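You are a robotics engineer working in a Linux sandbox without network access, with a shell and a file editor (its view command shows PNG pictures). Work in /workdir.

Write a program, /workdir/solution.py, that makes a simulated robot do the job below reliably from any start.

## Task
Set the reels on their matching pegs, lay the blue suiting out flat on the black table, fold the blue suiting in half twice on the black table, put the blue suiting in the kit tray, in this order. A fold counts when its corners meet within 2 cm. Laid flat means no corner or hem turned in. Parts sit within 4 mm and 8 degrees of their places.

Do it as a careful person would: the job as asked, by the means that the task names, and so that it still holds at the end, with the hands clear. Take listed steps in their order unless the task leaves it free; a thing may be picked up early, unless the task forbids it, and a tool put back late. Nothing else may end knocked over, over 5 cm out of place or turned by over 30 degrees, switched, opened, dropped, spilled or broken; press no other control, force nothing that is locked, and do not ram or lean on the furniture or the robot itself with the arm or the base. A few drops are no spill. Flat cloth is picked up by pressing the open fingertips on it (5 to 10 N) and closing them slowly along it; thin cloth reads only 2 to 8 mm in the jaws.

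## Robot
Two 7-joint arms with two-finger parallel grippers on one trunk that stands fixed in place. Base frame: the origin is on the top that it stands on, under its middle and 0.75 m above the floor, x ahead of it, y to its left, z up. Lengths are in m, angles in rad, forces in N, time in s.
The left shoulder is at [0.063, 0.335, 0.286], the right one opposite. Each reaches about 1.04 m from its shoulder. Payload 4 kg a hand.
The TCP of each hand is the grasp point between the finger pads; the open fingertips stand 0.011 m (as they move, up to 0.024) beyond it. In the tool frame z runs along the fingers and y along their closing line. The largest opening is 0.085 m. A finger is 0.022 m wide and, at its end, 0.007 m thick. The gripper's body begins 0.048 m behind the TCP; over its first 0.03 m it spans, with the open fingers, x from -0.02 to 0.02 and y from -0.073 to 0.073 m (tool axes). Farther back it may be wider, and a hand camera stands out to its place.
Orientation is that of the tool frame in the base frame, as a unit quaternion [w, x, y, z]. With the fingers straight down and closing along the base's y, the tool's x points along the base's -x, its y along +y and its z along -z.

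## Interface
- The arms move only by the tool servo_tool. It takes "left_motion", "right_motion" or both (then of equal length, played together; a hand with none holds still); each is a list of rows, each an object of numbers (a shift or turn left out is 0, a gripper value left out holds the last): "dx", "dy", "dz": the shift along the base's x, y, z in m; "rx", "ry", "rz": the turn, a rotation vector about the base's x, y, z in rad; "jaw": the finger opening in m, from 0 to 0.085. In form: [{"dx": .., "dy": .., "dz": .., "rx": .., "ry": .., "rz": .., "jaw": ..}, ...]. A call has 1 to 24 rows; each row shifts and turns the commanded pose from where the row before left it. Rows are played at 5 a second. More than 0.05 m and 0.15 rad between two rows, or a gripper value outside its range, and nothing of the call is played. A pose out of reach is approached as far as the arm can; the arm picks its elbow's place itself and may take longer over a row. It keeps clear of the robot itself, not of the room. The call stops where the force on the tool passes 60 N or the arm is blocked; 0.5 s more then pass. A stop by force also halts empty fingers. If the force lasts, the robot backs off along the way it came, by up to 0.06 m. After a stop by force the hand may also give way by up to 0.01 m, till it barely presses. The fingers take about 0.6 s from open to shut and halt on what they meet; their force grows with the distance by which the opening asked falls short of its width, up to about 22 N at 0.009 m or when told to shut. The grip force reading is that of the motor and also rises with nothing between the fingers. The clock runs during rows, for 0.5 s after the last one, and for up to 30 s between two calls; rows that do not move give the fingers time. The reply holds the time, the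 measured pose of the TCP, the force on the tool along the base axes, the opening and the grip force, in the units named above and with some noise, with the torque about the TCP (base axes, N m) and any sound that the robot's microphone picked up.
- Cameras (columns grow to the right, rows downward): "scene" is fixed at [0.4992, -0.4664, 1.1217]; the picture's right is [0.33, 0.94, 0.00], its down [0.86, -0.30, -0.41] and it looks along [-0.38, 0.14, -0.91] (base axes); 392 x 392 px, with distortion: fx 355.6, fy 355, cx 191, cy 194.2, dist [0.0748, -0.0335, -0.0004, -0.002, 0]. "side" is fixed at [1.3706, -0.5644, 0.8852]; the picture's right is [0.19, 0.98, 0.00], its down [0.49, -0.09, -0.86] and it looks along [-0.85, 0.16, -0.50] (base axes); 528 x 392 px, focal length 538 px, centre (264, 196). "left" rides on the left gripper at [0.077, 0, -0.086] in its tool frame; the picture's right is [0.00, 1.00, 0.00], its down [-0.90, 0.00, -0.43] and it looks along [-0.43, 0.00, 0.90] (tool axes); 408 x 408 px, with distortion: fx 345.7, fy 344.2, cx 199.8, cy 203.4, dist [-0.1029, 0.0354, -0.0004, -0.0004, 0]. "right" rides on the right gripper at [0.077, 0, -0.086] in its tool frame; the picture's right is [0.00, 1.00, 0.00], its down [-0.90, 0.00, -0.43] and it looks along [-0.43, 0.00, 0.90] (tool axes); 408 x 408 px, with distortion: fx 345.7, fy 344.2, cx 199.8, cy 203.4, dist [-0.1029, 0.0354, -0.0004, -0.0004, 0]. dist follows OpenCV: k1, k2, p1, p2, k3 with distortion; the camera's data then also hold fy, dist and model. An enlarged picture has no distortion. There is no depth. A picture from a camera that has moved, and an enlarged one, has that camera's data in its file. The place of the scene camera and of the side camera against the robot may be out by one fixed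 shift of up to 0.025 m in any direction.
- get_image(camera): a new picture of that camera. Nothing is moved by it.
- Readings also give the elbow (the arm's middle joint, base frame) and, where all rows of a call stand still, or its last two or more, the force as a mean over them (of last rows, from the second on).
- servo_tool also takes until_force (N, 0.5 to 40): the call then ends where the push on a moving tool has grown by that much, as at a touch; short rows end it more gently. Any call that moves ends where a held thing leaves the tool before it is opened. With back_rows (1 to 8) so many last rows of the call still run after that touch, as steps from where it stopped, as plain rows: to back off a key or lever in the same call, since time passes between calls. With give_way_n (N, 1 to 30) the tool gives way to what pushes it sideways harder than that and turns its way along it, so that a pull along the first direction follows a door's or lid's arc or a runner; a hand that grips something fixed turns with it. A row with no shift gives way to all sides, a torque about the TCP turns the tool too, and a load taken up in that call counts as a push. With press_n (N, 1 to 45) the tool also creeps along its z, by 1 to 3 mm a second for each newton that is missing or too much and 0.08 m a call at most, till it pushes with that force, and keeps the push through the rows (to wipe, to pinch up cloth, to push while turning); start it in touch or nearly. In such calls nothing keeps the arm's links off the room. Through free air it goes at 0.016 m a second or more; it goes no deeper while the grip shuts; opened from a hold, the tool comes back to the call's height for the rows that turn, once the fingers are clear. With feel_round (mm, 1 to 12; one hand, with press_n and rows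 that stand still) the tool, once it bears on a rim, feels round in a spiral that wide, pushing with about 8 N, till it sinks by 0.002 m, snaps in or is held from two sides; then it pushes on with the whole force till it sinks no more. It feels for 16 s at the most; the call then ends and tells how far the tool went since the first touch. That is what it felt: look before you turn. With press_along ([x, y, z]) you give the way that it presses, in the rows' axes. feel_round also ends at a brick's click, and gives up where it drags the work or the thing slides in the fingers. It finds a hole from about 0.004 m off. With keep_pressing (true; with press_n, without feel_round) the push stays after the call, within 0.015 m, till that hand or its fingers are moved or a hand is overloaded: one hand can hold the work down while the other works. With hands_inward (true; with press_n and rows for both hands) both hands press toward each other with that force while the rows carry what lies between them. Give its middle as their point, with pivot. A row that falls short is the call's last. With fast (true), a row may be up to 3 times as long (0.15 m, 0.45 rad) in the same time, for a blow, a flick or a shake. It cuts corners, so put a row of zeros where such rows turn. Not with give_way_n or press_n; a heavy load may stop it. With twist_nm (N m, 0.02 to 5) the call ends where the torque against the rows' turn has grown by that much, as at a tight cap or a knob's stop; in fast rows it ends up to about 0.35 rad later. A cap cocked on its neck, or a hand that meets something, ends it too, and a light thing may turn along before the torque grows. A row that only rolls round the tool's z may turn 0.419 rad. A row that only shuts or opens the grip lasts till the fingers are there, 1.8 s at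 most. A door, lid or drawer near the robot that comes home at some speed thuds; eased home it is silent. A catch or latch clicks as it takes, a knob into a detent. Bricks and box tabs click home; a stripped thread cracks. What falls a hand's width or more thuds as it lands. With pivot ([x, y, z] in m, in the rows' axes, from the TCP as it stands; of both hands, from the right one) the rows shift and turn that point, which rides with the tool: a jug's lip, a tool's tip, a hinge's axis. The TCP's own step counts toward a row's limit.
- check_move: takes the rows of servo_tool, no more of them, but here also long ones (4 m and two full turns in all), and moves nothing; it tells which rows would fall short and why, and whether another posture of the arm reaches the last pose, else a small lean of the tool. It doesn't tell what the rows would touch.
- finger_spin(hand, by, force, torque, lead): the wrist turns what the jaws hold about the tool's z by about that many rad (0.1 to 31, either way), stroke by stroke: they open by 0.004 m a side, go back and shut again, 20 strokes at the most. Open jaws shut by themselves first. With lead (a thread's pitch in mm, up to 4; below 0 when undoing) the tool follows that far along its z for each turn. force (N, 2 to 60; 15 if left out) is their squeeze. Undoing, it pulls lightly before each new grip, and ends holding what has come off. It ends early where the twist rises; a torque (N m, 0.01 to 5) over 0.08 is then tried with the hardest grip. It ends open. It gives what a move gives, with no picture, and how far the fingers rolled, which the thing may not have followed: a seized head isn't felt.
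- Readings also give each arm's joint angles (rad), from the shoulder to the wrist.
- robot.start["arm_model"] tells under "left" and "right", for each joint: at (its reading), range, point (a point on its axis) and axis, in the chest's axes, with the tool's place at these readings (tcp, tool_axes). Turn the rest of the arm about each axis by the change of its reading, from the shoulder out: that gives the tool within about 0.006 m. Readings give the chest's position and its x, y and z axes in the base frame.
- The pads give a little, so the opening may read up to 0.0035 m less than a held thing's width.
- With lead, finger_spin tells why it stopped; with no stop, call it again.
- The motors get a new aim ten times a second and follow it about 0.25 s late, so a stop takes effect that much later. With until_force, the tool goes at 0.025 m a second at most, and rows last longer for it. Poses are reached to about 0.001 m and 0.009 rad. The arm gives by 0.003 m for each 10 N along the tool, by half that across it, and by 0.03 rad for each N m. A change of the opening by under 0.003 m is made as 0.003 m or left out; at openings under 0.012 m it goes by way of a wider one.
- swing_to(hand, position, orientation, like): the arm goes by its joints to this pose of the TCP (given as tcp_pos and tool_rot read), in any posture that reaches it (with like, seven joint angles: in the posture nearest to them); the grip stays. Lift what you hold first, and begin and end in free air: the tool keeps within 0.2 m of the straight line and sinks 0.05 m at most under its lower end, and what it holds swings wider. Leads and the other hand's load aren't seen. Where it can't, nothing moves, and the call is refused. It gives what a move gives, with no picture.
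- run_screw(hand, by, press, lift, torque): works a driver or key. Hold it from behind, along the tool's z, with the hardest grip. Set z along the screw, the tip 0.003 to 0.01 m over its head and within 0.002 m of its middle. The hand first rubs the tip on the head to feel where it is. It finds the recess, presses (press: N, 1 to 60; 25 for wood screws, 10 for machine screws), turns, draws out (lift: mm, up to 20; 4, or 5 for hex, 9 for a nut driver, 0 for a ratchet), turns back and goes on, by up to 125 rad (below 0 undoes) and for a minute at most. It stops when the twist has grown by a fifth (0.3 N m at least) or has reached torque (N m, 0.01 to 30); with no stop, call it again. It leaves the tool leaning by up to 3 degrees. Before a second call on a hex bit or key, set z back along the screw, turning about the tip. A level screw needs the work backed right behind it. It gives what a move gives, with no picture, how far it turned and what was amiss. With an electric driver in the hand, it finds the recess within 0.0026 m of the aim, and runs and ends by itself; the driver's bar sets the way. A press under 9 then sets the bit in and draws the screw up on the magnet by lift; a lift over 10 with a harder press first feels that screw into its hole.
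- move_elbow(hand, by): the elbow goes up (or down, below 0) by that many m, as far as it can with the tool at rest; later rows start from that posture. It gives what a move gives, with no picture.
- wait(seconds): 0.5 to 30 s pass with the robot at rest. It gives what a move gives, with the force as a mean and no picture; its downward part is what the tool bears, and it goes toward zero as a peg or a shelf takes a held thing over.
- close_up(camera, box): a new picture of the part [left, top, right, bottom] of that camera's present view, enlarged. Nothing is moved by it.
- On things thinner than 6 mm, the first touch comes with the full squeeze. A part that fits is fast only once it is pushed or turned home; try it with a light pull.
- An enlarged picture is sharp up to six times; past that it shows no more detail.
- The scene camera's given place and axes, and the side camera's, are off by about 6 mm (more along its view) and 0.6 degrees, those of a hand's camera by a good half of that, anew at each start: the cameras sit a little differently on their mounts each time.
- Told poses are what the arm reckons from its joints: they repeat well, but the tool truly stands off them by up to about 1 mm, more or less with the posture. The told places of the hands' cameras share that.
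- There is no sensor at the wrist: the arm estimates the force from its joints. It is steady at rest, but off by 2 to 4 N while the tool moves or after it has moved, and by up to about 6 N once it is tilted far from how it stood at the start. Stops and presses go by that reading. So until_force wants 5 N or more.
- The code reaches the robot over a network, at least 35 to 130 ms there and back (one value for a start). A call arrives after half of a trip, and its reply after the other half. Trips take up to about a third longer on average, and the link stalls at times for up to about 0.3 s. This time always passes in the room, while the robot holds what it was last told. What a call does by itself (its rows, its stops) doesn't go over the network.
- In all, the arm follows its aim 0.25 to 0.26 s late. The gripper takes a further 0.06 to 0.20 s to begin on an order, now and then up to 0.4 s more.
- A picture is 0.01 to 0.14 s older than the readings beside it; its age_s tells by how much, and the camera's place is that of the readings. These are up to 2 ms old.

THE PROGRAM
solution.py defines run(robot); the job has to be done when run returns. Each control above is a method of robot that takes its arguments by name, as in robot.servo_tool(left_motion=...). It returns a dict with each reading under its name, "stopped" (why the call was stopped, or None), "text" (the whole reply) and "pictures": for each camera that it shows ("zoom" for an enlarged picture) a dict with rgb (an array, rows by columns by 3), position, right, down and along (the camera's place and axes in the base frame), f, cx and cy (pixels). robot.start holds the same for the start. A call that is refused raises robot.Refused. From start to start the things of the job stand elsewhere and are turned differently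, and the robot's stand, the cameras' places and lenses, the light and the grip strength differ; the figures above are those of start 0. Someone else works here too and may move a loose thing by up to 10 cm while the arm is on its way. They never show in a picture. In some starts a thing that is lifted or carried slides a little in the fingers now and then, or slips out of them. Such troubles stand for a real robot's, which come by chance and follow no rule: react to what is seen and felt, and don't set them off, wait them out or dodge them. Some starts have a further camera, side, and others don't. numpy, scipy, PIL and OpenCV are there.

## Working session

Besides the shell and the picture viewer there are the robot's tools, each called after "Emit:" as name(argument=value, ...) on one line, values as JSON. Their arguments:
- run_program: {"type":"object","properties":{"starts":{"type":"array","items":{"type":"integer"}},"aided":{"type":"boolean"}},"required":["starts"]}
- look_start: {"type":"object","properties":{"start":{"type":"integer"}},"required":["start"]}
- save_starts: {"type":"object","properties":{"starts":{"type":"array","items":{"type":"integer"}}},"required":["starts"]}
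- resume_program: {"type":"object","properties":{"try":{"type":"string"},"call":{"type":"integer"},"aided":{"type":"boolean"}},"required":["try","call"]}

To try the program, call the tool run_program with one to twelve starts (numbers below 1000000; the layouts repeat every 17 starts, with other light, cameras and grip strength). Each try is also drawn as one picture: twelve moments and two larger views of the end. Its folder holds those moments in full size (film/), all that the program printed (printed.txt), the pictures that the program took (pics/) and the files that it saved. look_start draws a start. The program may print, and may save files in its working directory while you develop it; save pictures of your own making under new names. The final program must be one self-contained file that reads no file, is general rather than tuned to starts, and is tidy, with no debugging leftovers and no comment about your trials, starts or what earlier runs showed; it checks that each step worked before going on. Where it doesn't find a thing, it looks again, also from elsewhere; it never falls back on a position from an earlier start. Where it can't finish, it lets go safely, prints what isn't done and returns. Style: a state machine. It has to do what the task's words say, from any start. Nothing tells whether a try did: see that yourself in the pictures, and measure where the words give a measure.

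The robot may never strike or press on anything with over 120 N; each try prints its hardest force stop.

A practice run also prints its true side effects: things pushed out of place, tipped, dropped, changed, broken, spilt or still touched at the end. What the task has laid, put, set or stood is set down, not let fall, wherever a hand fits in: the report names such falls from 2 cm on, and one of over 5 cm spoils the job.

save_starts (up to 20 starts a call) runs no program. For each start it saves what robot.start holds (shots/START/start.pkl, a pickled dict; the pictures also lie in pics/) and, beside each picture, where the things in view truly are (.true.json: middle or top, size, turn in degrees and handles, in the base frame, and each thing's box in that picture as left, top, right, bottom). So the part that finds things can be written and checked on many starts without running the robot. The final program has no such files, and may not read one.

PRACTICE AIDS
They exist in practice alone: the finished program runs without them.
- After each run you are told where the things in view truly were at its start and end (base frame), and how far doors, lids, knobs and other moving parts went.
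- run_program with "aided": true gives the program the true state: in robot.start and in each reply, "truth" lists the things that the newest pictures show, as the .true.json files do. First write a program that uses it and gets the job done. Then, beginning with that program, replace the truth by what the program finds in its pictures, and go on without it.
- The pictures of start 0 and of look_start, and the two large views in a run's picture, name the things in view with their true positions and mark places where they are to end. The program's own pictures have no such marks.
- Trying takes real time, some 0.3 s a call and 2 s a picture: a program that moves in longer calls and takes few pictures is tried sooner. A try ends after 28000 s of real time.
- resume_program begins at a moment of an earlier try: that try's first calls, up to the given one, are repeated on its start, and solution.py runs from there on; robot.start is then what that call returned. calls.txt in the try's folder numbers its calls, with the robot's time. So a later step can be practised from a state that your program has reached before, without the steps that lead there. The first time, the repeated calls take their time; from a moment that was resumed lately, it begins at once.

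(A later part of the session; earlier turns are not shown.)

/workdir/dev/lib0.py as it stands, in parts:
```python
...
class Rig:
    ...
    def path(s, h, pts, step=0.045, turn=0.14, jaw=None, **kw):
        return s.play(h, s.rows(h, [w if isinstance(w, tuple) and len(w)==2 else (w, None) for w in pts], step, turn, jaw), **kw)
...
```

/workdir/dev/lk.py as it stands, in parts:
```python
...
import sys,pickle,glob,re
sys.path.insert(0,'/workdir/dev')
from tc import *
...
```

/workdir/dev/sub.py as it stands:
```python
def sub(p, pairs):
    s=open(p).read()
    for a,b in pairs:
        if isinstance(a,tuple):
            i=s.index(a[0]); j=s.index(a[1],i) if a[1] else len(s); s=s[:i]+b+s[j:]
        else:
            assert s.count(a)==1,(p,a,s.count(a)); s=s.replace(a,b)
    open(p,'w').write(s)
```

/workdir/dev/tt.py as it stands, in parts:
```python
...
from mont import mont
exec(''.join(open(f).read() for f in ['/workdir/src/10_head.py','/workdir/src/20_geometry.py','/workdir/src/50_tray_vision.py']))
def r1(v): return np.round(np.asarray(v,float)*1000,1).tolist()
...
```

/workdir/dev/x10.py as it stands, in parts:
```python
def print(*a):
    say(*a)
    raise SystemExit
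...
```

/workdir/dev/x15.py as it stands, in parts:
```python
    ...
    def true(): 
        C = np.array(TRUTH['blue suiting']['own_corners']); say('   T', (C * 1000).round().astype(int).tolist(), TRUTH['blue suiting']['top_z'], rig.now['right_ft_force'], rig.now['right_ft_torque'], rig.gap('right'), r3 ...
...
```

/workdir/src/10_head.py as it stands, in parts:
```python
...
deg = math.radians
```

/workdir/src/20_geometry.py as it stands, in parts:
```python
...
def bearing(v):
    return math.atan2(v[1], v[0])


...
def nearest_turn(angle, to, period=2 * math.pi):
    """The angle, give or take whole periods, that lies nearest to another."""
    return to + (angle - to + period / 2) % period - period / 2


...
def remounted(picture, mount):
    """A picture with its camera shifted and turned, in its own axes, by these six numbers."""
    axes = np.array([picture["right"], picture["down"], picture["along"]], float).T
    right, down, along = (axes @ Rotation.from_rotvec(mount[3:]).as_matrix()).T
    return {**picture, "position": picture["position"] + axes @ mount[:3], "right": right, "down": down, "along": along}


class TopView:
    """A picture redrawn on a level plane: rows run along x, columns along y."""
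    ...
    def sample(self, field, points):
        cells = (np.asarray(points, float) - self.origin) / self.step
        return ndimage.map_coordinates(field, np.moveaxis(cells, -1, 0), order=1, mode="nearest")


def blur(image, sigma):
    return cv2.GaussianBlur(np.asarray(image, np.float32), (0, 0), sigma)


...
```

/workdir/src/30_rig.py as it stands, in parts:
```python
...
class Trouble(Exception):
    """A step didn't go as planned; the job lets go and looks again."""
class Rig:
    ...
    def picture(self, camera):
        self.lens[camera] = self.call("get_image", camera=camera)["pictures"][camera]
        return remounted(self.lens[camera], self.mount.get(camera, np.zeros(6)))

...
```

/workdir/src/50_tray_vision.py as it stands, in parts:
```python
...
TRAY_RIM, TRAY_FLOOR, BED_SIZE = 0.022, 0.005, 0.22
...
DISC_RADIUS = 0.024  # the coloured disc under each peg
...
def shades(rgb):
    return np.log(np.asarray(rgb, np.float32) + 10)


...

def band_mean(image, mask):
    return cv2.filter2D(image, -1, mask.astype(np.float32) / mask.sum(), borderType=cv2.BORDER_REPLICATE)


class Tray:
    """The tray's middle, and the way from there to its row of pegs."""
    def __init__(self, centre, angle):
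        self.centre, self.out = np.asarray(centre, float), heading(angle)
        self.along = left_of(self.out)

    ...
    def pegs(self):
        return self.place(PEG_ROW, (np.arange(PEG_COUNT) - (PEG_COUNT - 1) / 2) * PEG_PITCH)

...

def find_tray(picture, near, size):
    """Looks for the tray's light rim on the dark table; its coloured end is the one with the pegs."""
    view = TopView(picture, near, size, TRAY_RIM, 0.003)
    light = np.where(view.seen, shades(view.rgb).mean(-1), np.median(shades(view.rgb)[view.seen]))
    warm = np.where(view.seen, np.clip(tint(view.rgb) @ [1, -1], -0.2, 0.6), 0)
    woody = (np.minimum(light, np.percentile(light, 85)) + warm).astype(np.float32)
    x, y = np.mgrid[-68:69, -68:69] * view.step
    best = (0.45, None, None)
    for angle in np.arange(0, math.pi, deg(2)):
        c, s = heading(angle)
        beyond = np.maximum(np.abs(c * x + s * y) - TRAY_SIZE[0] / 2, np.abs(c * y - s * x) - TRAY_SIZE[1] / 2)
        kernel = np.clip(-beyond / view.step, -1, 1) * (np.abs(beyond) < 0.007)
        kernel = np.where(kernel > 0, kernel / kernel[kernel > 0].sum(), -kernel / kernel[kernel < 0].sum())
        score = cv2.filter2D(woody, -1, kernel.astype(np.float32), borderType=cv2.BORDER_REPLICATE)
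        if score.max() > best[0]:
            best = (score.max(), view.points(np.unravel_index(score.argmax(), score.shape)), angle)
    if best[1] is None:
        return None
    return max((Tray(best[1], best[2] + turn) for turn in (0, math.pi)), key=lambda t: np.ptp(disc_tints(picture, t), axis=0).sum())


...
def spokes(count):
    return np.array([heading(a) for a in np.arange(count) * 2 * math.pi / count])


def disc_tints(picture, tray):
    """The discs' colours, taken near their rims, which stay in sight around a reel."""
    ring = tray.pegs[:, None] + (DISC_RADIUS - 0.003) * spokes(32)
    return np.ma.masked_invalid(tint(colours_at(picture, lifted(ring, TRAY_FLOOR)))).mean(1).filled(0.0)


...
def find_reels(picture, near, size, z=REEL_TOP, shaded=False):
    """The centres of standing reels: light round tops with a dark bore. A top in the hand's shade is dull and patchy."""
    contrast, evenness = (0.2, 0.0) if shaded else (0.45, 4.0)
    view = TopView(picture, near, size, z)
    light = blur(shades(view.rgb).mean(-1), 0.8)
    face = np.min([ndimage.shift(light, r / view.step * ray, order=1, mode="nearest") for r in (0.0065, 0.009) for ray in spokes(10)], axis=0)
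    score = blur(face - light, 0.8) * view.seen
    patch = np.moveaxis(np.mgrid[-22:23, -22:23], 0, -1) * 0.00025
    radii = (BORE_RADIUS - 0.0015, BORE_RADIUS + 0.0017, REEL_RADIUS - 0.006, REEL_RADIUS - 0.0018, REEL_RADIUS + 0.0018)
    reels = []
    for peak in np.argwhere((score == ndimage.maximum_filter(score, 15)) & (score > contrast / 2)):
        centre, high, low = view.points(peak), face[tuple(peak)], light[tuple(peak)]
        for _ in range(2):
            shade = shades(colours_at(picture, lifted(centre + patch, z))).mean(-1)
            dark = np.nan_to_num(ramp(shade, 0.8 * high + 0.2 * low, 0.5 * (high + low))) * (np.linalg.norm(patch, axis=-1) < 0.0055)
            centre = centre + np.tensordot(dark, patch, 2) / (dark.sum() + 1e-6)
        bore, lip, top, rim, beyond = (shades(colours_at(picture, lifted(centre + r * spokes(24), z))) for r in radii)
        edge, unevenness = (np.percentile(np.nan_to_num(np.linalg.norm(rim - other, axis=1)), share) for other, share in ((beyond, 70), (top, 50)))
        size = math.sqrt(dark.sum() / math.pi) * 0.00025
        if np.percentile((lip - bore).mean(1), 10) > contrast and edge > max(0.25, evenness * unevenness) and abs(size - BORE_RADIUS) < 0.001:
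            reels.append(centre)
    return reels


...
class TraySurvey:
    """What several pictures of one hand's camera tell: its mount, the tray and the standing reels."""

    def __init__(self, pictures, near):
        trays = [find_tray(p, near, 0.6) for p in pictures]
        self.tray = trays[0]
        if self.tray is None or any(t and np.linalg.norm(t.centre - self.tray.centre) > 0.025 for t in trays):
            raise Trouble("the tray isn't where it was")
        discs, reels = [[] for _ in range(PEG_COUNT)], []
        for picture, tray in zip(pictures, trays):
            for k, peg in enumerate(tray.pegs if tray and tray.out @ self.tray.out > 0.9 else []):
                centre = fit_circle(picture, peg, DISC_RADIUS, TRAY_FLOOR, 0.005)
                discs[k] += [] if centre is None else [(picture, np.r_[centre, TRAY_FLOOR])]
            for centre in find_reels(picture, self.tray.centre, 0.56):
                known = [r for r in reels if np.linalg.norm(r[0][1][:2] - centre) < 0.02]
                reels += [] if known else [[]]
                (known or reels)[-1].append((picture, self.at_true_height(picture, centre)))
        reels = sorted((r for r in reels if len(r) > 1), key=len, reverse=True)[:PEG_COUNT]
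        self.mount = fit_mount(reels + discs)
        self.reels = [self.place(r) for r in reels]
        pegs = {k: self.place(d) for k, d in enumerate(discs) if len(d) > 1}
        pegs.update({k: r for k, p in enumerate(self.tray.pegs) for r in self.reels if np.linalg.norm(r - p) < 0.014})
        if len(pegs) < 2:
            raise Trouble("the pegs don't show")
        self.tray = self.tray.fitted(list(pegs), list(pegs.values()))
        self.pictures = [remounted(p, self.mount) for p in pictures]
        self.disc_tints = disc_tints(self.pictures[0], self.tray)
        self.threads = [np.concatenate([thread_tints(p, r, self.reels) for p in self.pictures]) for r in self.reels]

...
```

```bash
cd /workdir && cat > dev/sv.py <<'EOF'
# offline test of the tray survey and the in-hand looks on recorded pictures. usage: sv.py gain run ...
import sys,pickle,glob,re,time
exec(''.join(open(f).read() for f in sorted(glob.glob('/workdir/src/*.py'))))
gain=float(sys.argv[1]); rng=np.random.default_rng(0)
def dim(p):
    if gain!=1: p={**p,'rgb':np.clip(p['rgb']*gain+rng.normal(0,1.5,p['rgb'].shape),0,255).astype(np.uint8)}
    return brightened(p) if 'brightened' in globals() else p
n=Counter(); errs=[]
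for run in sys.argv[2:]:
  for r in sorted(glob.glob('/workdir/runs/'+run+'*')):
    L=pickle.load(open(r+'/log.pkl','rb')); k=0; tray=None
    T0={t['name']+('_top' if 'top' in t else ''):t for t in L[0]['truth']}
    c=np.array(T0['kit tray']['centre'][:2]); b=np.array(T0['kit tray_top']['top'][:2])
    yaw=deg(T0['kit tray']['yaw']); ang=nearest_turn(yaw,bearing(c-b),math.pi/2); true=Tray(c,ang)
    t=find_tray(dim(L[0]['pic']),[0.15,0.0],1.0)
    if t is None or np.linalg.norm(t.centre-c)>0.04: n['scene miss']+=1; print(r[-3:],'scene',None if t is None else (t.centre-c).round(3),end='; ')
    while k<len(L)-2:
        es=L[k:k+3]
        if all(e['cam']=='left' and abs(e['tcp']['left'][0][2]-z)<0.01 for e,z in zip(es,(0.31,0.27,0.23))):
            k+=3; n['surveys']+=1
            try: s=TraySurvey([dim(e['pic']) for e in es],*([tray or true,tray is not None] if 'brightened' in globals() else [c]))
            except Trouble as t: n['fail']+=1; print(r[-3:],k,t,end='; '); continue
            tray=s.tray
            e=np.linalg.norm(s.tray.pegs-true.pegs,axis=1).max(); errs.append(e)
            R=[np.array(t['centre'][:2]) for t in es[0]['truth'] if 'reel' in t['name']]
            if e>0.004 or len(s.reels)!=4 or any(min(np.linalg.norm(q-f) for f in s.reels)>0.003 for q in R):
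                n['off']+=1; print(r[-3:],k,'pegs',round(e*1000,1),'reels',len(s.reels),end='; ')
        else:
            e=L[k]; k+=1; p,q,gap=e['tcp']['left']
            if e['cam']=='left' and not e['tag'] and p[2]<0.14 and e['truth']:
                R=[np.array(t['centre']) for t in e['truth'] if 'reel' in t['name']]
                if not R: continue
                top=min(R,key=lambda t:np.linalg.norm(t[:2]-p[:2]))+[0,0,0.026]
                kind='held' if gap<0.04 else 'under'; n[kind]+=1
                F=[f for f in find_reels(dim(e['pic']),top,0.05,top[2],shaded=kind=='held' or 'brightened' in globals()) if np.linalg.norm(f-top[:2])<0.005]
                if not F: n[kind+' miss']+=1; print(r[-3:],k-1,kind,'miss',end='; ')
print('\n',dict(n),'peg error',np.percentile(errs,[50,90,100]).round(4))
EOF
(time python dev/sv.py 1 062 064) 2>&1 | tail -8 & (python dev/sv.py 0.5 062 064 2>&1 | tail -3); wait
```

```text
552 41 pegs 2.7 reels 4; 552 45 pegs 2.5 reels 4; 554 7 held miss; 554 15 pegs 4.1 reels 4; 554 47 pegs 4.0 reels 4; 554 51 pegs 4.1 reels 4; 556 15 pegs 4.0 reels 4; 556 41 the pegs don't show; 558 5 held miss; 558 7 held miss; 558 9 held miss; 558 10 under miss; 559 10 under miss; 560 4 pegs 4.6 reels 4; 560 13 pegs 4.9 reels 4; 560 20 pegs 5.3 reels 4; 560 25 pegs 5.4 reels 4; 560 30 pegs 6.3 reels 4; 560 64 pegs 6.1 reels 4; 560 68 pegs 5.8 reels 4; 564 5 held miss; 564 9 held miss; 567 4 under miss; 567 5 held miss; 567 6 under miss; 567 7 held miss; 567 8 under miss; 567 9 held miss; 567 10 under miss; 567 11 held miss; 569 10 held miss; 570 5 held miss; 570 7 held miss; 570 8 under miss; 570 9 held miss; 570 11 held miss; 571 4 under miss; 571 5 held miss; 571 9 held miss; 571 10 under miss; 571 11 held miss; 573 40 the pegs don't show; 573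 44 the pegs don't show; 574 15 pegs 2.9 reels 4; 574 48 pegs 3.4 reels 4; 574 52 pegs 3.5 reels 4; 
 {'surveys': 86, 'under': 96, 'held': 96, 'off': 16, 'held miss': 18, 'fail': 3, 'under miss': 9} peg error [0.0023 0.0041 0.0063]

real	3m21.320s
user	3m17.354s
sys	0m1.669s
552 41 pegs 2.8 reels 4; 552 45 pegs 2.8 reels 4; 554 7 held miss; 554 15 pegs 4.2 reels 4; 554 51 pegs 4.0 reels 4; 556 15 pegs 4.2 reels 4; 558 5 held miss; 558 7 held miss; 558 9 held miss; 558 10 under miss; 559 10 under miss; 560 4 pegs 4.4 reels 4; 560 13 pegs 4.9 reels 4; 560 20 pegs 5.5 reels 4; 560 25 pegs 6.0 reels 4; 560 30 pegs 6.7 reels 4; 560 64 pegs 6.0 reels 4; 560 68 pegs 5.9 reels 4; 563 43 pegs 2.3 reels 3; 564 5 held miss; 564 9 held miss; 565 15 pegs 1.3 reels 4; 567 4 under miss; 567 5 held miss; 567 6 under miss; 567 7 held miss; 567 8 under miss; 567 9 held miss; 567 10 under miss; 567 11 held miss; 569 10 held miss; 570 5 held miss; 570 7 held miss; 570 8 under miss; 570 9 held miss; 570 11 held miss; 571 4 under miss; 571 5 held miss; 571 9 held miss; 571 10 under miss; 571 11 held miss; 574 15 pegs 3.0 reels 4; 574 48 pegs 3.9 reels 4; 574 52 pegs 3.6 reels 4; 
 {'surveys': 86, 'under': 96, 'held': 96, 'off': 17, 'held miss': 18, 'under miss': 9} peg error [0.0022 0.0041 0.0067]
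```

```bash
cd /workdir && python - <<'EOF'
import sys; sys.path.insert(0,'/workdir/dev')
from sub import sub
sub('src/50_tray_vision.py',[
('''def band_mean(image, mask):
    return cv2.filter2D(image, -1, mask.astype(np.float32) / mask.sum(), borderType=cv2.BORDER_REPLICATE)
''','''def brightened(picture):
    rgb = np.asarray(picture["rgb"], np.float32)
    return {**picture, "rgb": rgb * np.clip(210 / (np.percentile(rgb, 98) + 1), 1, 3)}
'''),
('''def find_tray(picture, near, size):
    """Looks for the tray's light rim on the dark table; its coloured end is the one with the pegs."""
''','''def find_tray(picture, near, size, out=None):
    """Looks for the tray's light rim on the dark table. Its coloured end is the one with the pegs, unless that end is known."""
'''),
('''    return max((Tray(best[1], best[2] + turn) for turn in (0, math.pi)), key=lambda t: np.ptp(disc_tints(picture, t), axis=0).sum())
''','''    trays = [on_discs(picture, Tray(best[1], best[2] + turn)) for turn in (0, math.pi)]
    return max(trays, key=lambda t: np.ptp(disc_tints(picture, t), axis=0).sum() if out is None else t.out @ out)


def on_discs(picture, tray):
    """The tray shifted so that the rims of its four discs lie where the picture shows edges."""
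    view = TopView(picture, tray.pegs.mean(0), 0.26, TRAY_FLOOR)
    change = np.array(np.gradient(blur(shades(view.rgb), 1.0), axis=(0, 1)))
    change -= 0.7 * change.mean(-1, keepdims=True)  # shadows count for less
    rays, shifts = spokes(40), np.moveaxis(np.mgrid[-12:13, -12:13], 0, -1).reshape(-1, 2) * 0.001
    rims = shifts[:, None, None] + tray.pegs[:, None] + DISC_RADIUS * rays
    outward = [sum(view.sample(change[axis, ..., k] * view.seen, rims) * rays[:, axis] for axis in (0, 1)) for k in range(3)]
    votes = np.sqrt(np.linalg.norm(outward, axis=0)).sum((1, 2))
    return Tray(tray.centre + shifts[votes.argmax()], bearing(tray.out))
'''),
('''    contrast, evenness = (0.2, 0.0) if shaded else (0.45, 4.0)
''','''    contrast = 0.2 if shaded else 0.45
'''),
('''edge > max(0.25, evenness * unevenness) and''','''(shaded or edge > max(0.25, 4 * unevenness)) and'''),
('''    def __init__(self, pictures, near):
        trays = [find_tray(p, near, 0.6) for p in pictures]
        self.tray = trays[0]
        if self.tray is None or any(t and np.linalg.norm(t.centre - self.tray.centre) > 0.025 for t in trays):
            raise Trouble("the tray isn't where it was")
''','''    def __init__(self, pictures, near, end_known):
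        trays = [find_tray(p, near.centre, 0.6, near.out if end_known else None) for p in pictures]

        def alike(a, b):
            return a and b and np.linalg.norm(a.centre - b.centre) < 0.025 and a.out @ b.out > 0.9

        self.tray = max(trays, key=lambda a: sum(bool(alike(a, b)) for b in trays))
        trays = [t if alike(t, self.tray) else None for t in trays]
        if sum(t is not None for t in trays) < 2:
            raise Trouble("the tray isn't where it was")
'''),
('''enumerate(tray.pegs if tray and tray.out @ self.tray.out > 0.9 else []):''','''enumerate(tray.pegs if tray else []):'''),
])
sub('dev/sv.py',[
('k=0; tray=None','k=0; tray=None; mount=np.zeros(6)'),
('tray=s.tray\n','tray=s.tray; mount=s.mount\n'),
("find_reels(dim(e['pic']),top,0.05,top[2],shaded=kind=='held' or 'brightened' in globals())","find_reels(dim(remounted(e['pic'],mount)),top,0.05,top[2],shaded=True)"),
("if not F: n[kind+' miss']+=1; print(r[-3:],k-1,kind,'miss',end='; ')","if len(F)!=1: n[kind+' miss']+=1; print(r[-3:],k-1,kind,'miss',len(F),end='; ')"),
("if e>0.004 or","if e>0.005 or"),("R):\n                n['off']","R):\n                n['off']"),
("'reels',len(s.reels),end","'reels',len(s.reels),round(1000*max(min(np.linalg.norm(q-f) for f in s.reels) for q in R),1),end"),
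])
EOF
grep -n band_mean src/*; (python dev/sv.py 1 062 064 2>&1 | tail -3) & (python dev/sv.py 0.45 062 064 2>&1 | tail -3); wait
```

```text
552 41 pegs 3.4 reels 4 4.2; 552 45 pegs 2.9 reels 4 3.6; 560 20 pegs 5.2 reels 4 3.2; 560 25 pegs 5.4 reels 4 3.4; 560 30 pegs 5.7 reels 4 3.7; 560 64 pegs 5.9 reels 4 4.0; 560 68 pegs 5.6 reels 4 3.6; 574 15 pegs 2.8 reels 4 3.3; 574 48 pegs 3.6 reels 4 4.3; 574 52 pegs 3.6 reels 4 4.2; 
 {'surveys': 86, 'under': 96, 'held': 96, 'off': 10} peg error [0.0023 0.0041 0.0059]
552 41 pegs 3.0 reels 4 3.7; 552 45 pegs 3.0 reels 4 3.7; 556 15 pegs 4.2 reels 4 3.2; 560 20 pegs 5.7 reels 4 3.8; 560 25 pegs 5.8 reels 4 4.0; 560 30 pegs 6.0 reels 4 4.0; 560 64 pegs 6.1 reels 4 4.2; 560 68 pegs 5.5 reels 4 3.4; 561 52 pegs 1.4 reels 4 3.2; 574 15 pegs 2.8 reels 4 3.3; 574 48 the pegs don't show; 574 52 pegs 3.6 reels 4 4.1; 
 {'surveys': 86, 'under': 96, 'held': 96, 'off': 11, 'fail': 1} peg error [0.0022 0.0041 0.0061]
```

```bash
cd /workdir && grep -hE "in hand|felt|slid" runs/062_start560/log.txt runs/064_start574/log.txt runs/062_start552/log.txt | cut -c1-150; cat > /tmp/t.py <<'EOF'
import sys,pickle,glob
exec(''.join(open(f).read() for f in sorted(glob.glob('/workdir/src/*.py'))))
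for r in ('062_start560','064_start574','062_start552'):
    L=pickle.load(open('/workdir/runs/'+r+'/log.pkl','rb'))
    for k in range(len(L)-2):
        es=L[k:k+3]
        if all(e['cam']=='left' and abs(e['tcp']['left'][0][2]-z)<0.01 for e,z in zip(es,(0.31,0.27,0.23))):
            T={t['name']+('_top' if 'top' in t else ''):t for t in es[0]['truth']}
            c=np.array(T['kit tray']['centre'][:2])
            s=TraySurvey([brightened(e['pic']) for e in es],Tray(c,0),False)
            R=[np.array(t['centre'][:2]) for t in es[0]['truth'] if 'reel' in t['name']]
            print(r[-3:],k,c,T['kit tray']['yaw'],((s.tray.centre-c)*1000).round(1),round(math.degrees(bearing(s.tray.out)),1),[((min(s.reels,key=lambda f:np.linalg.norm(f-q))-q)*1000).round(1).tolist() for q in R],(s.mount*1000).round(1))
EOF
python /tmp/t.py
```

```text
in hand 1 [[-2.6, 0.8]] disc [1.5, -1.9] gap 0.0348 t 22.8
in hand 0 [[-2.3, -0.6]] disc [1.4, -2.0] gap 0.0348 t 36.2
set_reel: the reel has slid in the fingers 50.3
in hand 2 [[-0.2, 0.7]] disc [0.8, -0.3] gap 0.0348 t 82.0
set_reel: the reel has slid in the fingers 97.0
set_reel: the reel has slid in the fingers 130.6
in hand 3 [] disc [0.2, -0.6] gap 0.0348 t 164.1
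  felt True 0.3796 seen 0.376 [2.7, 1.8, 0.5] 496.0
in hand 1 [[1.5, -0.3]] disc [-1.1, -2.1] gap 0.0343 t 21.9
in hand 0 [[1.7, 0.5]] disc None gap 0.0343 t 34.8
in hand 2 [[2.4, 0.6]] disc [-1.0, -0.5] gap 0.034 t 48.7
in hand 3 [[1.5, -0.0]] disc [-1.0, -0.8] gap 0.0335 t 63.3
  felt True 0.3803 seen 0.3778 [1.3, -0.3, -0.5] 352.6
in hand 1 [[-0.2, 0.8]] disc [-1.1, -0.1] gap 0.0334 t 23.8
in hand 0 [[0.5, 0.2]] disc [-1.5, -0.2] gap 0.0334 t 37.7
in hand 2 [[-0.5, 0.3]] disc [-1.4, 0.0] gap 0.0334 t 52.8
in hand 3 [[-0.9, 0.5]] disc [-1.3, -0.2] gap 0.0334 t 67.3
  felt True 0.3798 seen 0.3785 [1.0, 0.8, 0.3] 182.7
560 1 [ 0.234 -0.107] 1.0 [-0.3  3.6] 91.4 [[0.6, -0.5], [-0.6, -1.0], [-1.5, 1.2], [0.6, 1.3]] [-3.   1.3  4.8 -1.5  1.   1.1]
560 10 [ 0.234 -0.107] 1.0 [0.1 3.5] 91.7 [[0.6, -0.4], [-0.6, -0.9], [0.3, 2.2], [1.7, 1.9]] [-2.5  2.1  5.3  1.2 -0.9  0.6]
560 17 [ 0.234 -0.107] 1.0 [0.  4.2] 91.6 [[0.9, -0.3], [-0.4, 2.8], [0.3, 2.7], [1.8, 2.6]] [-2.5  2.5  4.6  2.2 -0.7  0.4]
560 22 [ 0.234 -0.107] 1.0 [0.1 4.4] 91.6 [[1.5, -0.4], [-0.6, 3.0], [0.4, 2.9], [1.9, 2.8]] [-2.6  1.9  4.   0.8 -0.7  0.6]
560 27 [ 0.234 -0.106] 1.0 [-0.9  4.4] 91.2 [[-1.6, 2.8], [-0.7, 2.7], [0.2, 3.6], [1.7, 3.5]] [-2.4  2.6  4.3  2.2 -1.4  0. ]
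560 61 [ 0.234 -0.106] 1.0 [-1.2  4.5] 91.2 [[-1.9, 3.0], [-0.8, 2.9], [0.2, 3.5], [1.8, 3.5]] [-2.6  1.5  3.5 -1.3 -0.4  0.6]
560 65 [ 0.234 -0.106] 1.0 [-1.1  4.2] 91.2 [[-1.8, 2.5], [-0.8, 2.7], [0.1, 3.2], [1.7, 3.2]] [-2.4  1.3  4.  -1.8 -0.6  0.2]
574 1 [ 0.204 -0.096] -172.0 [-1.2  0.6] -81.8 [[0.8, -1.1], [-1.3, -1.2], [-1.4, 0.2], [0.4, 0.5]] [-1.9  0.7 -2.9  2.1  1.1  0.8]
574 12 [ 0.204 -0.095] -172.0 [-1.2  1.1] -82.2 [[-2.6, 1.6], [-2.5, 2.1], [-1.4, 2.2], [0.2, 2.4]] [-1.7  0.9 -3.2  3.3  0.8  0.7]
574 45 [ 0.204 -0.095] -172.0 [-1.4  2. ] -82.1 [[-3.4, 2.5], [-2.9, 3.0], [-1.1, 3.2], [0.7, 3.4]] [-0.8  0.2 -1.2 -0.2 -1.  -0.1]
574 49 [ 0.204 -0.095] -172.0 [-1.4  1.3] -82.2 [[-3.2, 1.8], [-3.0, 2.3], [-1.6, 2.5], [0.3, 2.8]] [-1.1  0.  -2.6 -0.1 -0.3  0.3]
552 1 [ 0.21  -0.091] 165.0 [ 1.9 -0.1] -105.2 [[1.0, -0.2], [0.9, -0.1], [0.9, 0.4], [1.9, 0.6]] [ 1.3  1.5 -0.5 -3.   1.1 -0.1]
552 12 [ 0.21  -0.091] 165.0 [2.4 0. ] -105.4 [[1.5, 0.7], [2.1, 0.4], [1.9, 0.3], [1.9, 0.7]] [ 0.7  2.2 -1.8 -2.   2.2  0.3]
552 38 [ 0.21  -0.091] 165.0 [2.2 1.4] -105.4 [[0.4, 2.4], [1.9, 1.9], [2.2, 1.5], [2.8, 1.7]] [ 2.   0.4  2.1 -6.4 -1.1 -0.5]
552 42 [ 0.21  -0.091] 165.0 [2.6 2. ] -105.4 [[0.5, 3.0], [2.1, 2.4], [2.5, 2.1], [3.5, 2.2]] [  3.1  -0.8   2.9 -10.6  -4.7  -1. ]
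```

```bash
cd /workdir && wc -l src/*.py && cat dev/b.sh && cat src/10_head.py src/20_geometry.py src/30_rig.py
```

```text
   17 src/10_head.py
  117 src/20_geometry.py
  228 src/30_rig.py
  186 src/40_cloth_vision.py
  243 src/50_tray_vision.py
  145 src/60_reels.py
  393 src/70_flat.py
  206 src/80_fold.py
   64 src/85_stow.py
   82 src/90_job.py
 1681 total
#!/bin/bash
# usage: b.sh [extra files]  -> solution.py = src/* + extras
cd /workdir; cat src/*.py "$@" > solution.py; python -m py_compile solution.py && wc -l solution.py
"""Reels onto their pegs; the blue suiting laid flat, folded twice and put in the kit tray.

The job is a state machine (class Job). Every state starts from a fresh look, so a slip or a
thing that was moved only sends it back to the state that deals with what is seen then.
"""
import math
from collections import Counter
from contextlib import suppress

import cv2
import numpy as np
from scipy import ndimage
from scipy.optimize import least_squares, linear_sum_assignment
from scipy.spatial.transform import Rotation

deg = math.radians


# ---------------------------------------------------------------- geometry and cameras

FINGERS_DOWN = np.diag([-1.0, 1.0, -1.0])
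UP = np.array([0, 0, 0.06, 0, 0, 0])  # added to a pose, takes the fingers clear of the work


def unit(v):
    return np.asarray(v, float) / max(np.linalg.norm(v), 1e-9)


def heading(angle):
    return np.array([math.cos(angle), math.sin(angle)])


def bearing(v):
    return math.atan2(v[1], v[0])


def left_of(v):
    return np.array([-v[1], v[0]])


def nearest_turn(angle, to, period=2 * math.pi):
    """The angle, give or take whole periods, that lies nearest to another."""
    return to + (angle - to + period / 2) % period - period / 2


def ramp(x, zero, one):
    return np.clip((x - zero) / (one - zero), 0.0, 1.0)


def pose(xy, z, yaw, tilt=0.0, roll=0.0):
    """A hand pose. The jaws close across yaw, tilt leans the wrist toward yaw, and roll leans it
    toward the right of yaw."""
    return np.array([xy[0], xy[1], z, yaw, tilt, roll], float)


def tool_axes(p):
    return Rotation.from_euler("ZYX", p[3:]).as_matrix() @ FINGERS_DOWN


def project(picture, points):
    """Pixels at which a picture shows points of the base frame."""
    d = np.asarray(points, float) - picture["position"]
    depth = np.maximum(d @ picture["along"], 1e-3)
    x, y = d @ picture["right"] / depth, d @ picture["down"] / depth
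    if picture.get("dist") is not None:
        k1, k2, p1, p2, k3 = picture["dist"]
        r2 = np.minimum(x * x + y * y, 1.0)
        k = 1 + r2 * (k1 + r2 * (k2 + r2 * k3))
        x, y = x * k + 2 * p1 * x * y + p2 * (r2 + 2 * x * x), y * k + p1 * (r2 + 2 * y * y) + 2 * p2 * x * y
    return np.stack([picture["f"] * x + picture["cx"], picture.get("fy", picture["f"]) * y + picture["cy"]], -1)


def on_level(picture, pixels, z):
    """Where the sight lines of pixels meet the level z."""
    pixels = np.asarray(pixels, float)
    camera = np.array([[picture["f"], 0, picture["cx"]], [0, picture.get("fy", picture["f"]), picture["cy"]], [0, 0, 1]])
    dist = np.array(picture["dist"] if picture.get("dist") is not None else [0.0] * 5, float)
    flat = cv2.undistortPoints(pixels.reshape(-1, 1, 2), camera, dist).reshape(pixels.shape)
    rays = flat[..., :1] * picture["right"] + flat[..., 1:] * picture["down"] + picture["along"]
    origin = np.asarray(picture["position"], float)
    return origin[:2] + rays[..., :2] * (z - origin[2]) / rays[..., 2:]


def remounted(picture, mount):
    """A picture with its camera shifted and turned, in its own axes, by these six numbers."""
    axes = np.array([picture["right"], picture["down"], picture["along"]], float).T
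    right, down, along = (axes @ Rotation.from_rotvec(mount[3:]).as_matrix()).T
    return {**picture, "position": picture["position"] + axes @ mount[:3], "right": right, "down": down, "along": along}


class TopView:
    """A picture redrawn on a level plane: rows run along x, columns along y."""

    def __init__(self, picture, centre, size, z=0.0, step=0.001):
        self.picture, self.step, self.origin = picture, step, np.asarray(centre, float)[:2] - size / 2
        ticks = np.arange(int(size / step)) * step
        self.x, self.y = np.meshgrid(self.origin[0] + ticks, self.origin[1] + ticks, indexing="ij")
        u, v = np.moveaxis(project(picture, np.dstack([self.x, self.y, np.full_like(self.x, z)])), -1, 0).astype(np.float32)
        rgb = np.asarray(picture["rgb"], np.float32)
        self.seen = (u >= 0) & (v >= 0) & (u <= rgb.shape[1] - 1) & (v <= rgb.shape[0] - 1)
        self.rgb = cv2.remap(rgb, u, v, cv2.INTER_LINEAR, borderMode=cv2.BORDER_REPLICATE)

    def points(self, cells):
        return self.origin + np.asarray(cells, float) * self.step

    def sample(self, field, points):
        cells = (np.asarray(points, float) - self.origin) / self.step
        return ndimage.map_coordinates(field, np.moveaxis(cells, -1, 0), order=1, mode="nearest")


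def blur(image, sigma):
    return cv2.GaussianBlur(np.asarray(image, np.float32), (0, 0), sigma)


def disc(radius):
    return cv2.getStructuringElement(cv2.MORPH_ELLIPSE, (2 * radius + 1, 2 * radius + 1))


def closed(mask, radius):
    return cv2.morphologyEx(mask.astype(np.uint8), cv2.MORPH_CLOSE, disc(radius)) > 0


def opened(mask, radius):
    return cv2.morphologyEx(mask.astype(np.uint8), cv2.MORPH_OPEN, disc(radius)) > 0


def grown(mask, radius):
    return cv2.dilate(mask.astype(np.uint8), disc(radius)) > 0


def largest(mask):
    labels, count = ndimage.label(mask)
    return labels == 1 + np.argmax(np.bincount(labels.ravel())[1:]) if count else mask


# ---------------------------------------------------------------- the robot

HANDS = ("left", "right")
HAND_CAMERA = np.array([0.077, 0.0, -0.086])  # in the tool frame
CAMERA_SQUINT = 0.444  # between a hand camera's view and its fingers
HAND_LENGTH = 0.307  # wrist to TCP
FINGER_WIDTH = 0.022
ARM_LENGTH = 0.72  # shoulder to wrist
WRIST_ROOM = 0.25  # the wrist has to keep that far from over its arm's base
PIN_FORCE = 8.0
ONE_PLY = 0.001  # the least opening that tells of cloth in the jaws


class Trouble(Exception):
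    """A step didn't go as planned; the job lets go and looks again."""


class Rig:
    """Moves by absolute poses, and pictures of places."""

    def __init__(self, robot):
        self.robot, self.now = robot, dict(robot.start)
        chest, axes = np.array(self.now["chest position"]), np.array(self.now["chest axes"])
        self.shoulder = {h: chest + np.array(self.now["arm_model"][h]["point"][1]) @ axes for h in HANDS}
        self.base = {h: (chest + np.array(self.now["arm_model"][h]["point"][0]) @ axes)[:2] for h in HANDS}
        self.yaw = {h: self.easy_yaw(h, self.now[h + "_tcp_pos"]) for h in HANDS}
        self.lens, self.mount = {}, {h: np.zeros(6) for h in HANDS}

    def call(self, tool, **arguments):
        try:
            reply = getattr(self.robot, tool)(**arguments)
        except self.robot.Refused as refusal:
            raise Trouble(f"{tool} was refused: {refusal}") from None
        self.now.update(reply)
        return reply

    def gap(self, hand):
        return self.now[hand + "_finger_gap"]

    def pose(self, hand):
        w, x, y, z = self.now[hand + "_tool_rot"]
        yaw, tilt, roll = Rotation.from_matrix(Rotation.from_quat([x, y, z, w]).as_matrix() @ FINGERS_DOWN).as_euler("ZYX")
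        self.yaw[hand] = nearest_turn(yaw, self.yaw[hand])
        return np.array([*self.now[hand + "_tcp_pos"], self.yaw[hand], tilt, roll])

    def easy_yaw(self, hand, xy):
        """The yaw at which the wrist is in the middle of its range."""
        return bearing(np.asarray(xy[:2]) - self.base[hand]) + math.pi

    def right_pose(self, spots, yaw):
        """The right hand's pose at the first of some spots, with the jaws closing across yaw. Near the
        arm's base the hand has to lean away from it."""
        tilt = max(np.radians([0, 8, -8, 16, -16, 24, -24, 32, -32]), key=lambda tilt: min(self.wrist_room(spots, yaw, tilt), WRIST_ROOM))
        return pose(spots[0], 0.025, yaw, tilt)

    def wrist_room(self, spots, yaw, tilt):
        """How near the right wrist comes to its arm's base while the fingers stand on these spots."""
        return np.linalg.norm(np.asarray(spots) + HAND_LENGTH * math.sin(tilt) * heading(yaw) - self.base["right"], axis=1).min()

    def room_to_left(self, spot, distance):
        """How much further left a spot could lie and still be that far from the right arm's base."""
        x, y = spot - self.base["right"]
        return -y - math.sqrt(max(distance ** 2 - x ** 2, 0.0))

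    def play(self, rows, **options):
        """Plays {hand: rows}. Tells whether a touch that was asked for ended it."""
        for k in range(0, max(map(len, rows.values())), 24):
            stopped = self.call("servo_tool", **{h + "_motion": r[k:k + 24] for h, r in rows.items()}, **options)["stopped"]
            for hand in rows:
                self.pose(hand)
            if stopped and "until_force" in options and "left the tool" not in stopped:
                return True
            if stopped:
                raise Trouble(stopped)
        return False

    def rows(self, ways, step, turn, jaw):
        """Rows that take the hands together through {hand: poses}, with one opening or one for each pose."""
        rows, last = {h: [] for h in ways}, [self.pose(h) for h in ways]
        for k, targets in enumerate(zip(*ways.values())):
            grip = {} if jaw is None else {"jaw": float(jaw[k] if np.ndim(jaw) else jaw)}
            n = max(max(np.linalg.norm((b - a)[:3]) / step, np.abs(b - a)[3:].sum() / turn) for a, b in zip(last, targets))
            for hand, track in zip(ways, np.linspace(last, targets, max(1, math.ceil(n)) + 1, axis=1)):
                for a, b in zip(track, track[1:]):
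                    spin = Rotation.from_matrix(tool_axes(b) @ tool_axes(a).T).as_rotvec()
                    rows[hand].append(dict(zip(("dx", "dy", "dz", "rx", "ry", "rz"), map(float, [*(b - a)[:3], *spin])), **grip))
            last = targets
        return rows

    def move(self, ways, step=0.048, jaw=None, strict=True, **options):
        """Takes the hands through {hand: poses}. A hand that was under load ends a little off, so it gets a second go."""
        for _ in range(2):
            touched = self.play(self.rows(ways, step, 0.145, jaw), **options)
            misses = {h: self.pose(h) - way[-1] for h, way in ways.items()}
            ways = {h: ways[h][-1:] for h, miss in misses.items() if np.linalg.norm(miss[:3]) > 0.008 or np.abs(miss[3:]).max() > 0.08}
            if touched or not strict or not ways:
                return touched
            jaw = None
            say('  SHORT', {h: r3(misses[h]) for h in ways}, 'of', [r3(w[0]) for w in ways.values()], *[r3(self.now[k + '_joint angles'], 1) for k in HANDS], [self.now[h + '_ft_force'] for h in ways], self.now['time'])
        raise Trouble(f"the {' and '.join(ways)} hand fell short of its pose")

    def swing(self, hand, target, like):
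        """Takes a hand to a pose by its joints, in the posture nearest to some angles."""
        x, y, z, w = map(float, Rotation.from_matrix(tool_axes(target)).as_quat())
        stopped = self.call("swing_to", hand=hand, position=target[:3].tolist(), orientation=[w, x, y, z], like=like)["stopped"]
        self.yaw[hand] = target[3]
        if stopped:
            raise Trouble(stopped)

    def reaches(self, ways, jaw=None):
        rows = self.rows(ways, 0.5, 1.2, jaw)
        return "every row is in reach" in self.call("check_move", **{h + "_motion": r for h, r in rows.items()})["text"]

    def trim(self, hand, target):
        """Takes out the millimetre that a move may leave."""
        miss = target[:3] - self.pose(hand)[:3]
        if np.linalg.norm(miss) > 0.0005:
            self.shift([hand], miss)

    def route(self, hand, target, height):
        """Poses that lead up to a height, round the arm's own base, and down to the target."""
        start = self.pose(hand)
        a, b = start[:2] - self.base[hand], target[:2] - self.base[hand]
        way = [np.r_[start[:2], max(start[2], height), start[3:]], np.r_[target[:2], max(target[2], height), target[3:]]]
        way = list(np.linspace(*way, 4))
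        for p, s in zip(way, np.linspace(0, 1, 4)):
            radius = np.linalg.norm(a) * (1 - s) + np.linalg.norm(b) * s
            p[:2] = self.base[hand] + radius * heading(bearing(a) * (1 - s) + bearing(b) * s)
        return way + [target]

    def travel(self, targets, height=0.09, **options):
        self.move({h: self.route(h, t, height) for h, t in targets.items()}, **options)

    def shift(self, hands, by, rows=1, jaw=None, **options):
        row = dict(zip(("dx", "dy", "dz"), (float(v) / rows for v in by)), **({} if jaw is None else {"jaw": float(jaw)}))
        return self.play({h: [row] * rows for h in hands}, **options)

    def rise(self, hands, z):
        """Lifts hands that are to hold nothing, whatever leaves the fingers on the way."""
        for _ in range(4):
            low = {h: [np.r_[self.pose(h)[:2], z, self.pose(h)[3:]]] for h in hands if self.pose(h)[2] < z - 0.01}
            if low:
                with suppress(Trouble):
                    self.move(low, step=0.03, strict=False)

    def station(self, hand, target, height, jaw):
        """Takes an empty hand to a pose well above the table. An arm that has wound itself toward its limits is swung back."""
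        self.travel({hand: target}, height, jaw=jaw, strict=False)
        q, miss = self.now[hand + "_joint angles"], self.pose(hand) - target
        short = np.linalg.norm(miss[:3]) > 0.015 or np.abs(miss[3:]).max() > 0.1
        if short or abs(q[2]) > 1.3 or abs(math.sin(q[1]) * math.sin(q[2])) > 0.35:
            side, easy = 1 if hand == "right" else -1, self.easy_yaw(hand, target)
            with suppress(Trouble):
                self.swing(hand, target, [side * (easy - math.pi), 0.4, 0.0, 1.4, 0.0, 1.35, side * nearest_turn(target[3] - easy, 0.0)])
            say('  untwist', hand, short, r3(q, 2), r3(self.now[hand + "_joint angles"], 2), r3(self.pose(hand) - target))

    def camera_pose(self, xy, height, yaw):
        """The hand pose that puts its camera over a place, looking nearly straight down."""
        p = pose(xy, height, yaw, 0.3)
        p[:3] -= tool_axes(p) @ HAND_CAMERA
        return p

    def picture(self, camera):
        self.lens[camera] = self.call("get_image", camera=camera)["pictures"][camera]
        return remounted(self.lens[camera], self.mount.get(camera, np.zeros(6)))

    def close_up(self, hand, point, size):
        """An enlarged picture of a square of that size around a point."""
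        lens = self.lens.get(hand) or self.robot.start.get("pictures", {}).get(hand) or self.picture(hand)
        p = self.pose(hand)
        axes = tool_axes(p)
        s, c = math.sin(CAMERA_SQUINT), math.cos(CAMERA_SQUINT)
        lens = {**lens, "position": p[:3] + axes @ HAND_CAMERA, "right": axes[:, 1], "down": axes @ [-c, 0, -s], "along": axes @ [-s, 0, c]}
        side = min(lens["rgb"].shape[:2])
        half = min(side / 2, 0.5 * size * lens["f"] / ((np.asarray(point) - lens["position"]) @ lens["along"]))
        u, v = np.clip(project(lens, point), half, side - half)
        box = [int(u - half), int(v - half), int(u + half), int(v + half)]
        return remounted(self.call("close_up", camera=hand, box=box)["pictures"]["zoom"], self.mount[hand])

    def pinch(self, targets, opening, floor=0.0):
        """Presses the open fingertips on the cloth at {hand: pose}, closes them slowly and lifts a
        little. Tells the openings that are left."""
        n = math.ceil(opening / 0.0048)
        rows = [{"jaw": float(j), "rz": 0.001 * (-1) ** k} for k, j in enumerate(np.linspace(opening, 0, n + 1)[1:])]
        empty = list(targets)
        for force in (7.0, 10.0):
            level = {h: np.r_[targets[h][:2], floor + touch_height(targets[h][4]) - 0.003, targets[h][3:]] for h in empty}
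            self.travel(level, height=0.075 + 6 * floor, jaw=opening)
            press = {"press_n": force, "press_along": [0, 0, -1]}
            self.play({h: [{"jaw": opening}] * 3 for h in empty}, **press)
            self.play({h: rows + [{"rz": 0.001}] for h in empty}, **press)
            self.shift(empty, [0, 0, 0.014], rows=2)
            empty = [h for h in targets if self.gap(h) < ONE_PLY]
            if not empty:
                return [self.gap(h) for h in targets]
            say('  missed', empty)
        raise Trouble("the pinch took no cloth")

    def let_go(self, hands, away):
        """Opens low over the table, and leaves the way the cloth was laid."""
        dx, dy = (float(v) for v in away)
        rows = [{"jaw": 0.028}, {"dx": dx, "dy": dy, "dz": 0.004}, {"dx": dx, "dy": dy, "dz": 0.02}, {"dz": 0.045}]
        self.play({h: rows for h in hands})

    def pin(self, targets, jaw=0.0, force=PIN_FORCE):
        """Presses the fingertips on the table at {hand: pose}."""
        touch = {h: np.r_[p[:2], touch_height(p[4], jaw), p[3:]] for h, p in targets.items()}
        self.travel({h: p + [0, 0, 0.016, 0, 0, 0] for h, p in touch.items()}, height=0.075, jaw=jaw, strict=False)
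        self.move({h: [p] for h, p in touch.items()}, step=0.006)
        self.play({h: [{"jaw": jaw}] * 2 for h in touch}, press_n=force, press_along=[0, 0, -1])

    def slide(self, shifts, turn=0.0, force=PIN_FORCE):
        """Draws pinned cloth over the table by {hand: shift}, turning it about one fixed point."""
        n = max(2, *(math.ceil(np.linalg.norm(by) / 0.012) for by in shifts.values()), math.ceil(abs(turn) / 0.08))
        arc = np.exp(1j * turn * np.arange(n) / n)
        rows = {h: [{"dx": d.real, "dy": d.imag, "rz": float(turn / n)} for d in (complex(*by) * arc / arc.sum()).tolist()] for h, by in shifts.items()}
        self.play(rows, press_n=force, press_along=[0, 0, -1])


def finger_reach(jaw):
    """How far the fingertips stand beyond the TCP. They draw back as they open."""
    return 0.0245 - 0.0135 * (jaw / 0.085) ** 3


def touch_height(tilt, jaw=0.0):
    """The TCP's height when the fingertips touch the table."""
    return finger_reach(jaw) * math.cos(tilt) + 0.011 * abs(math.sin(tilt))
```

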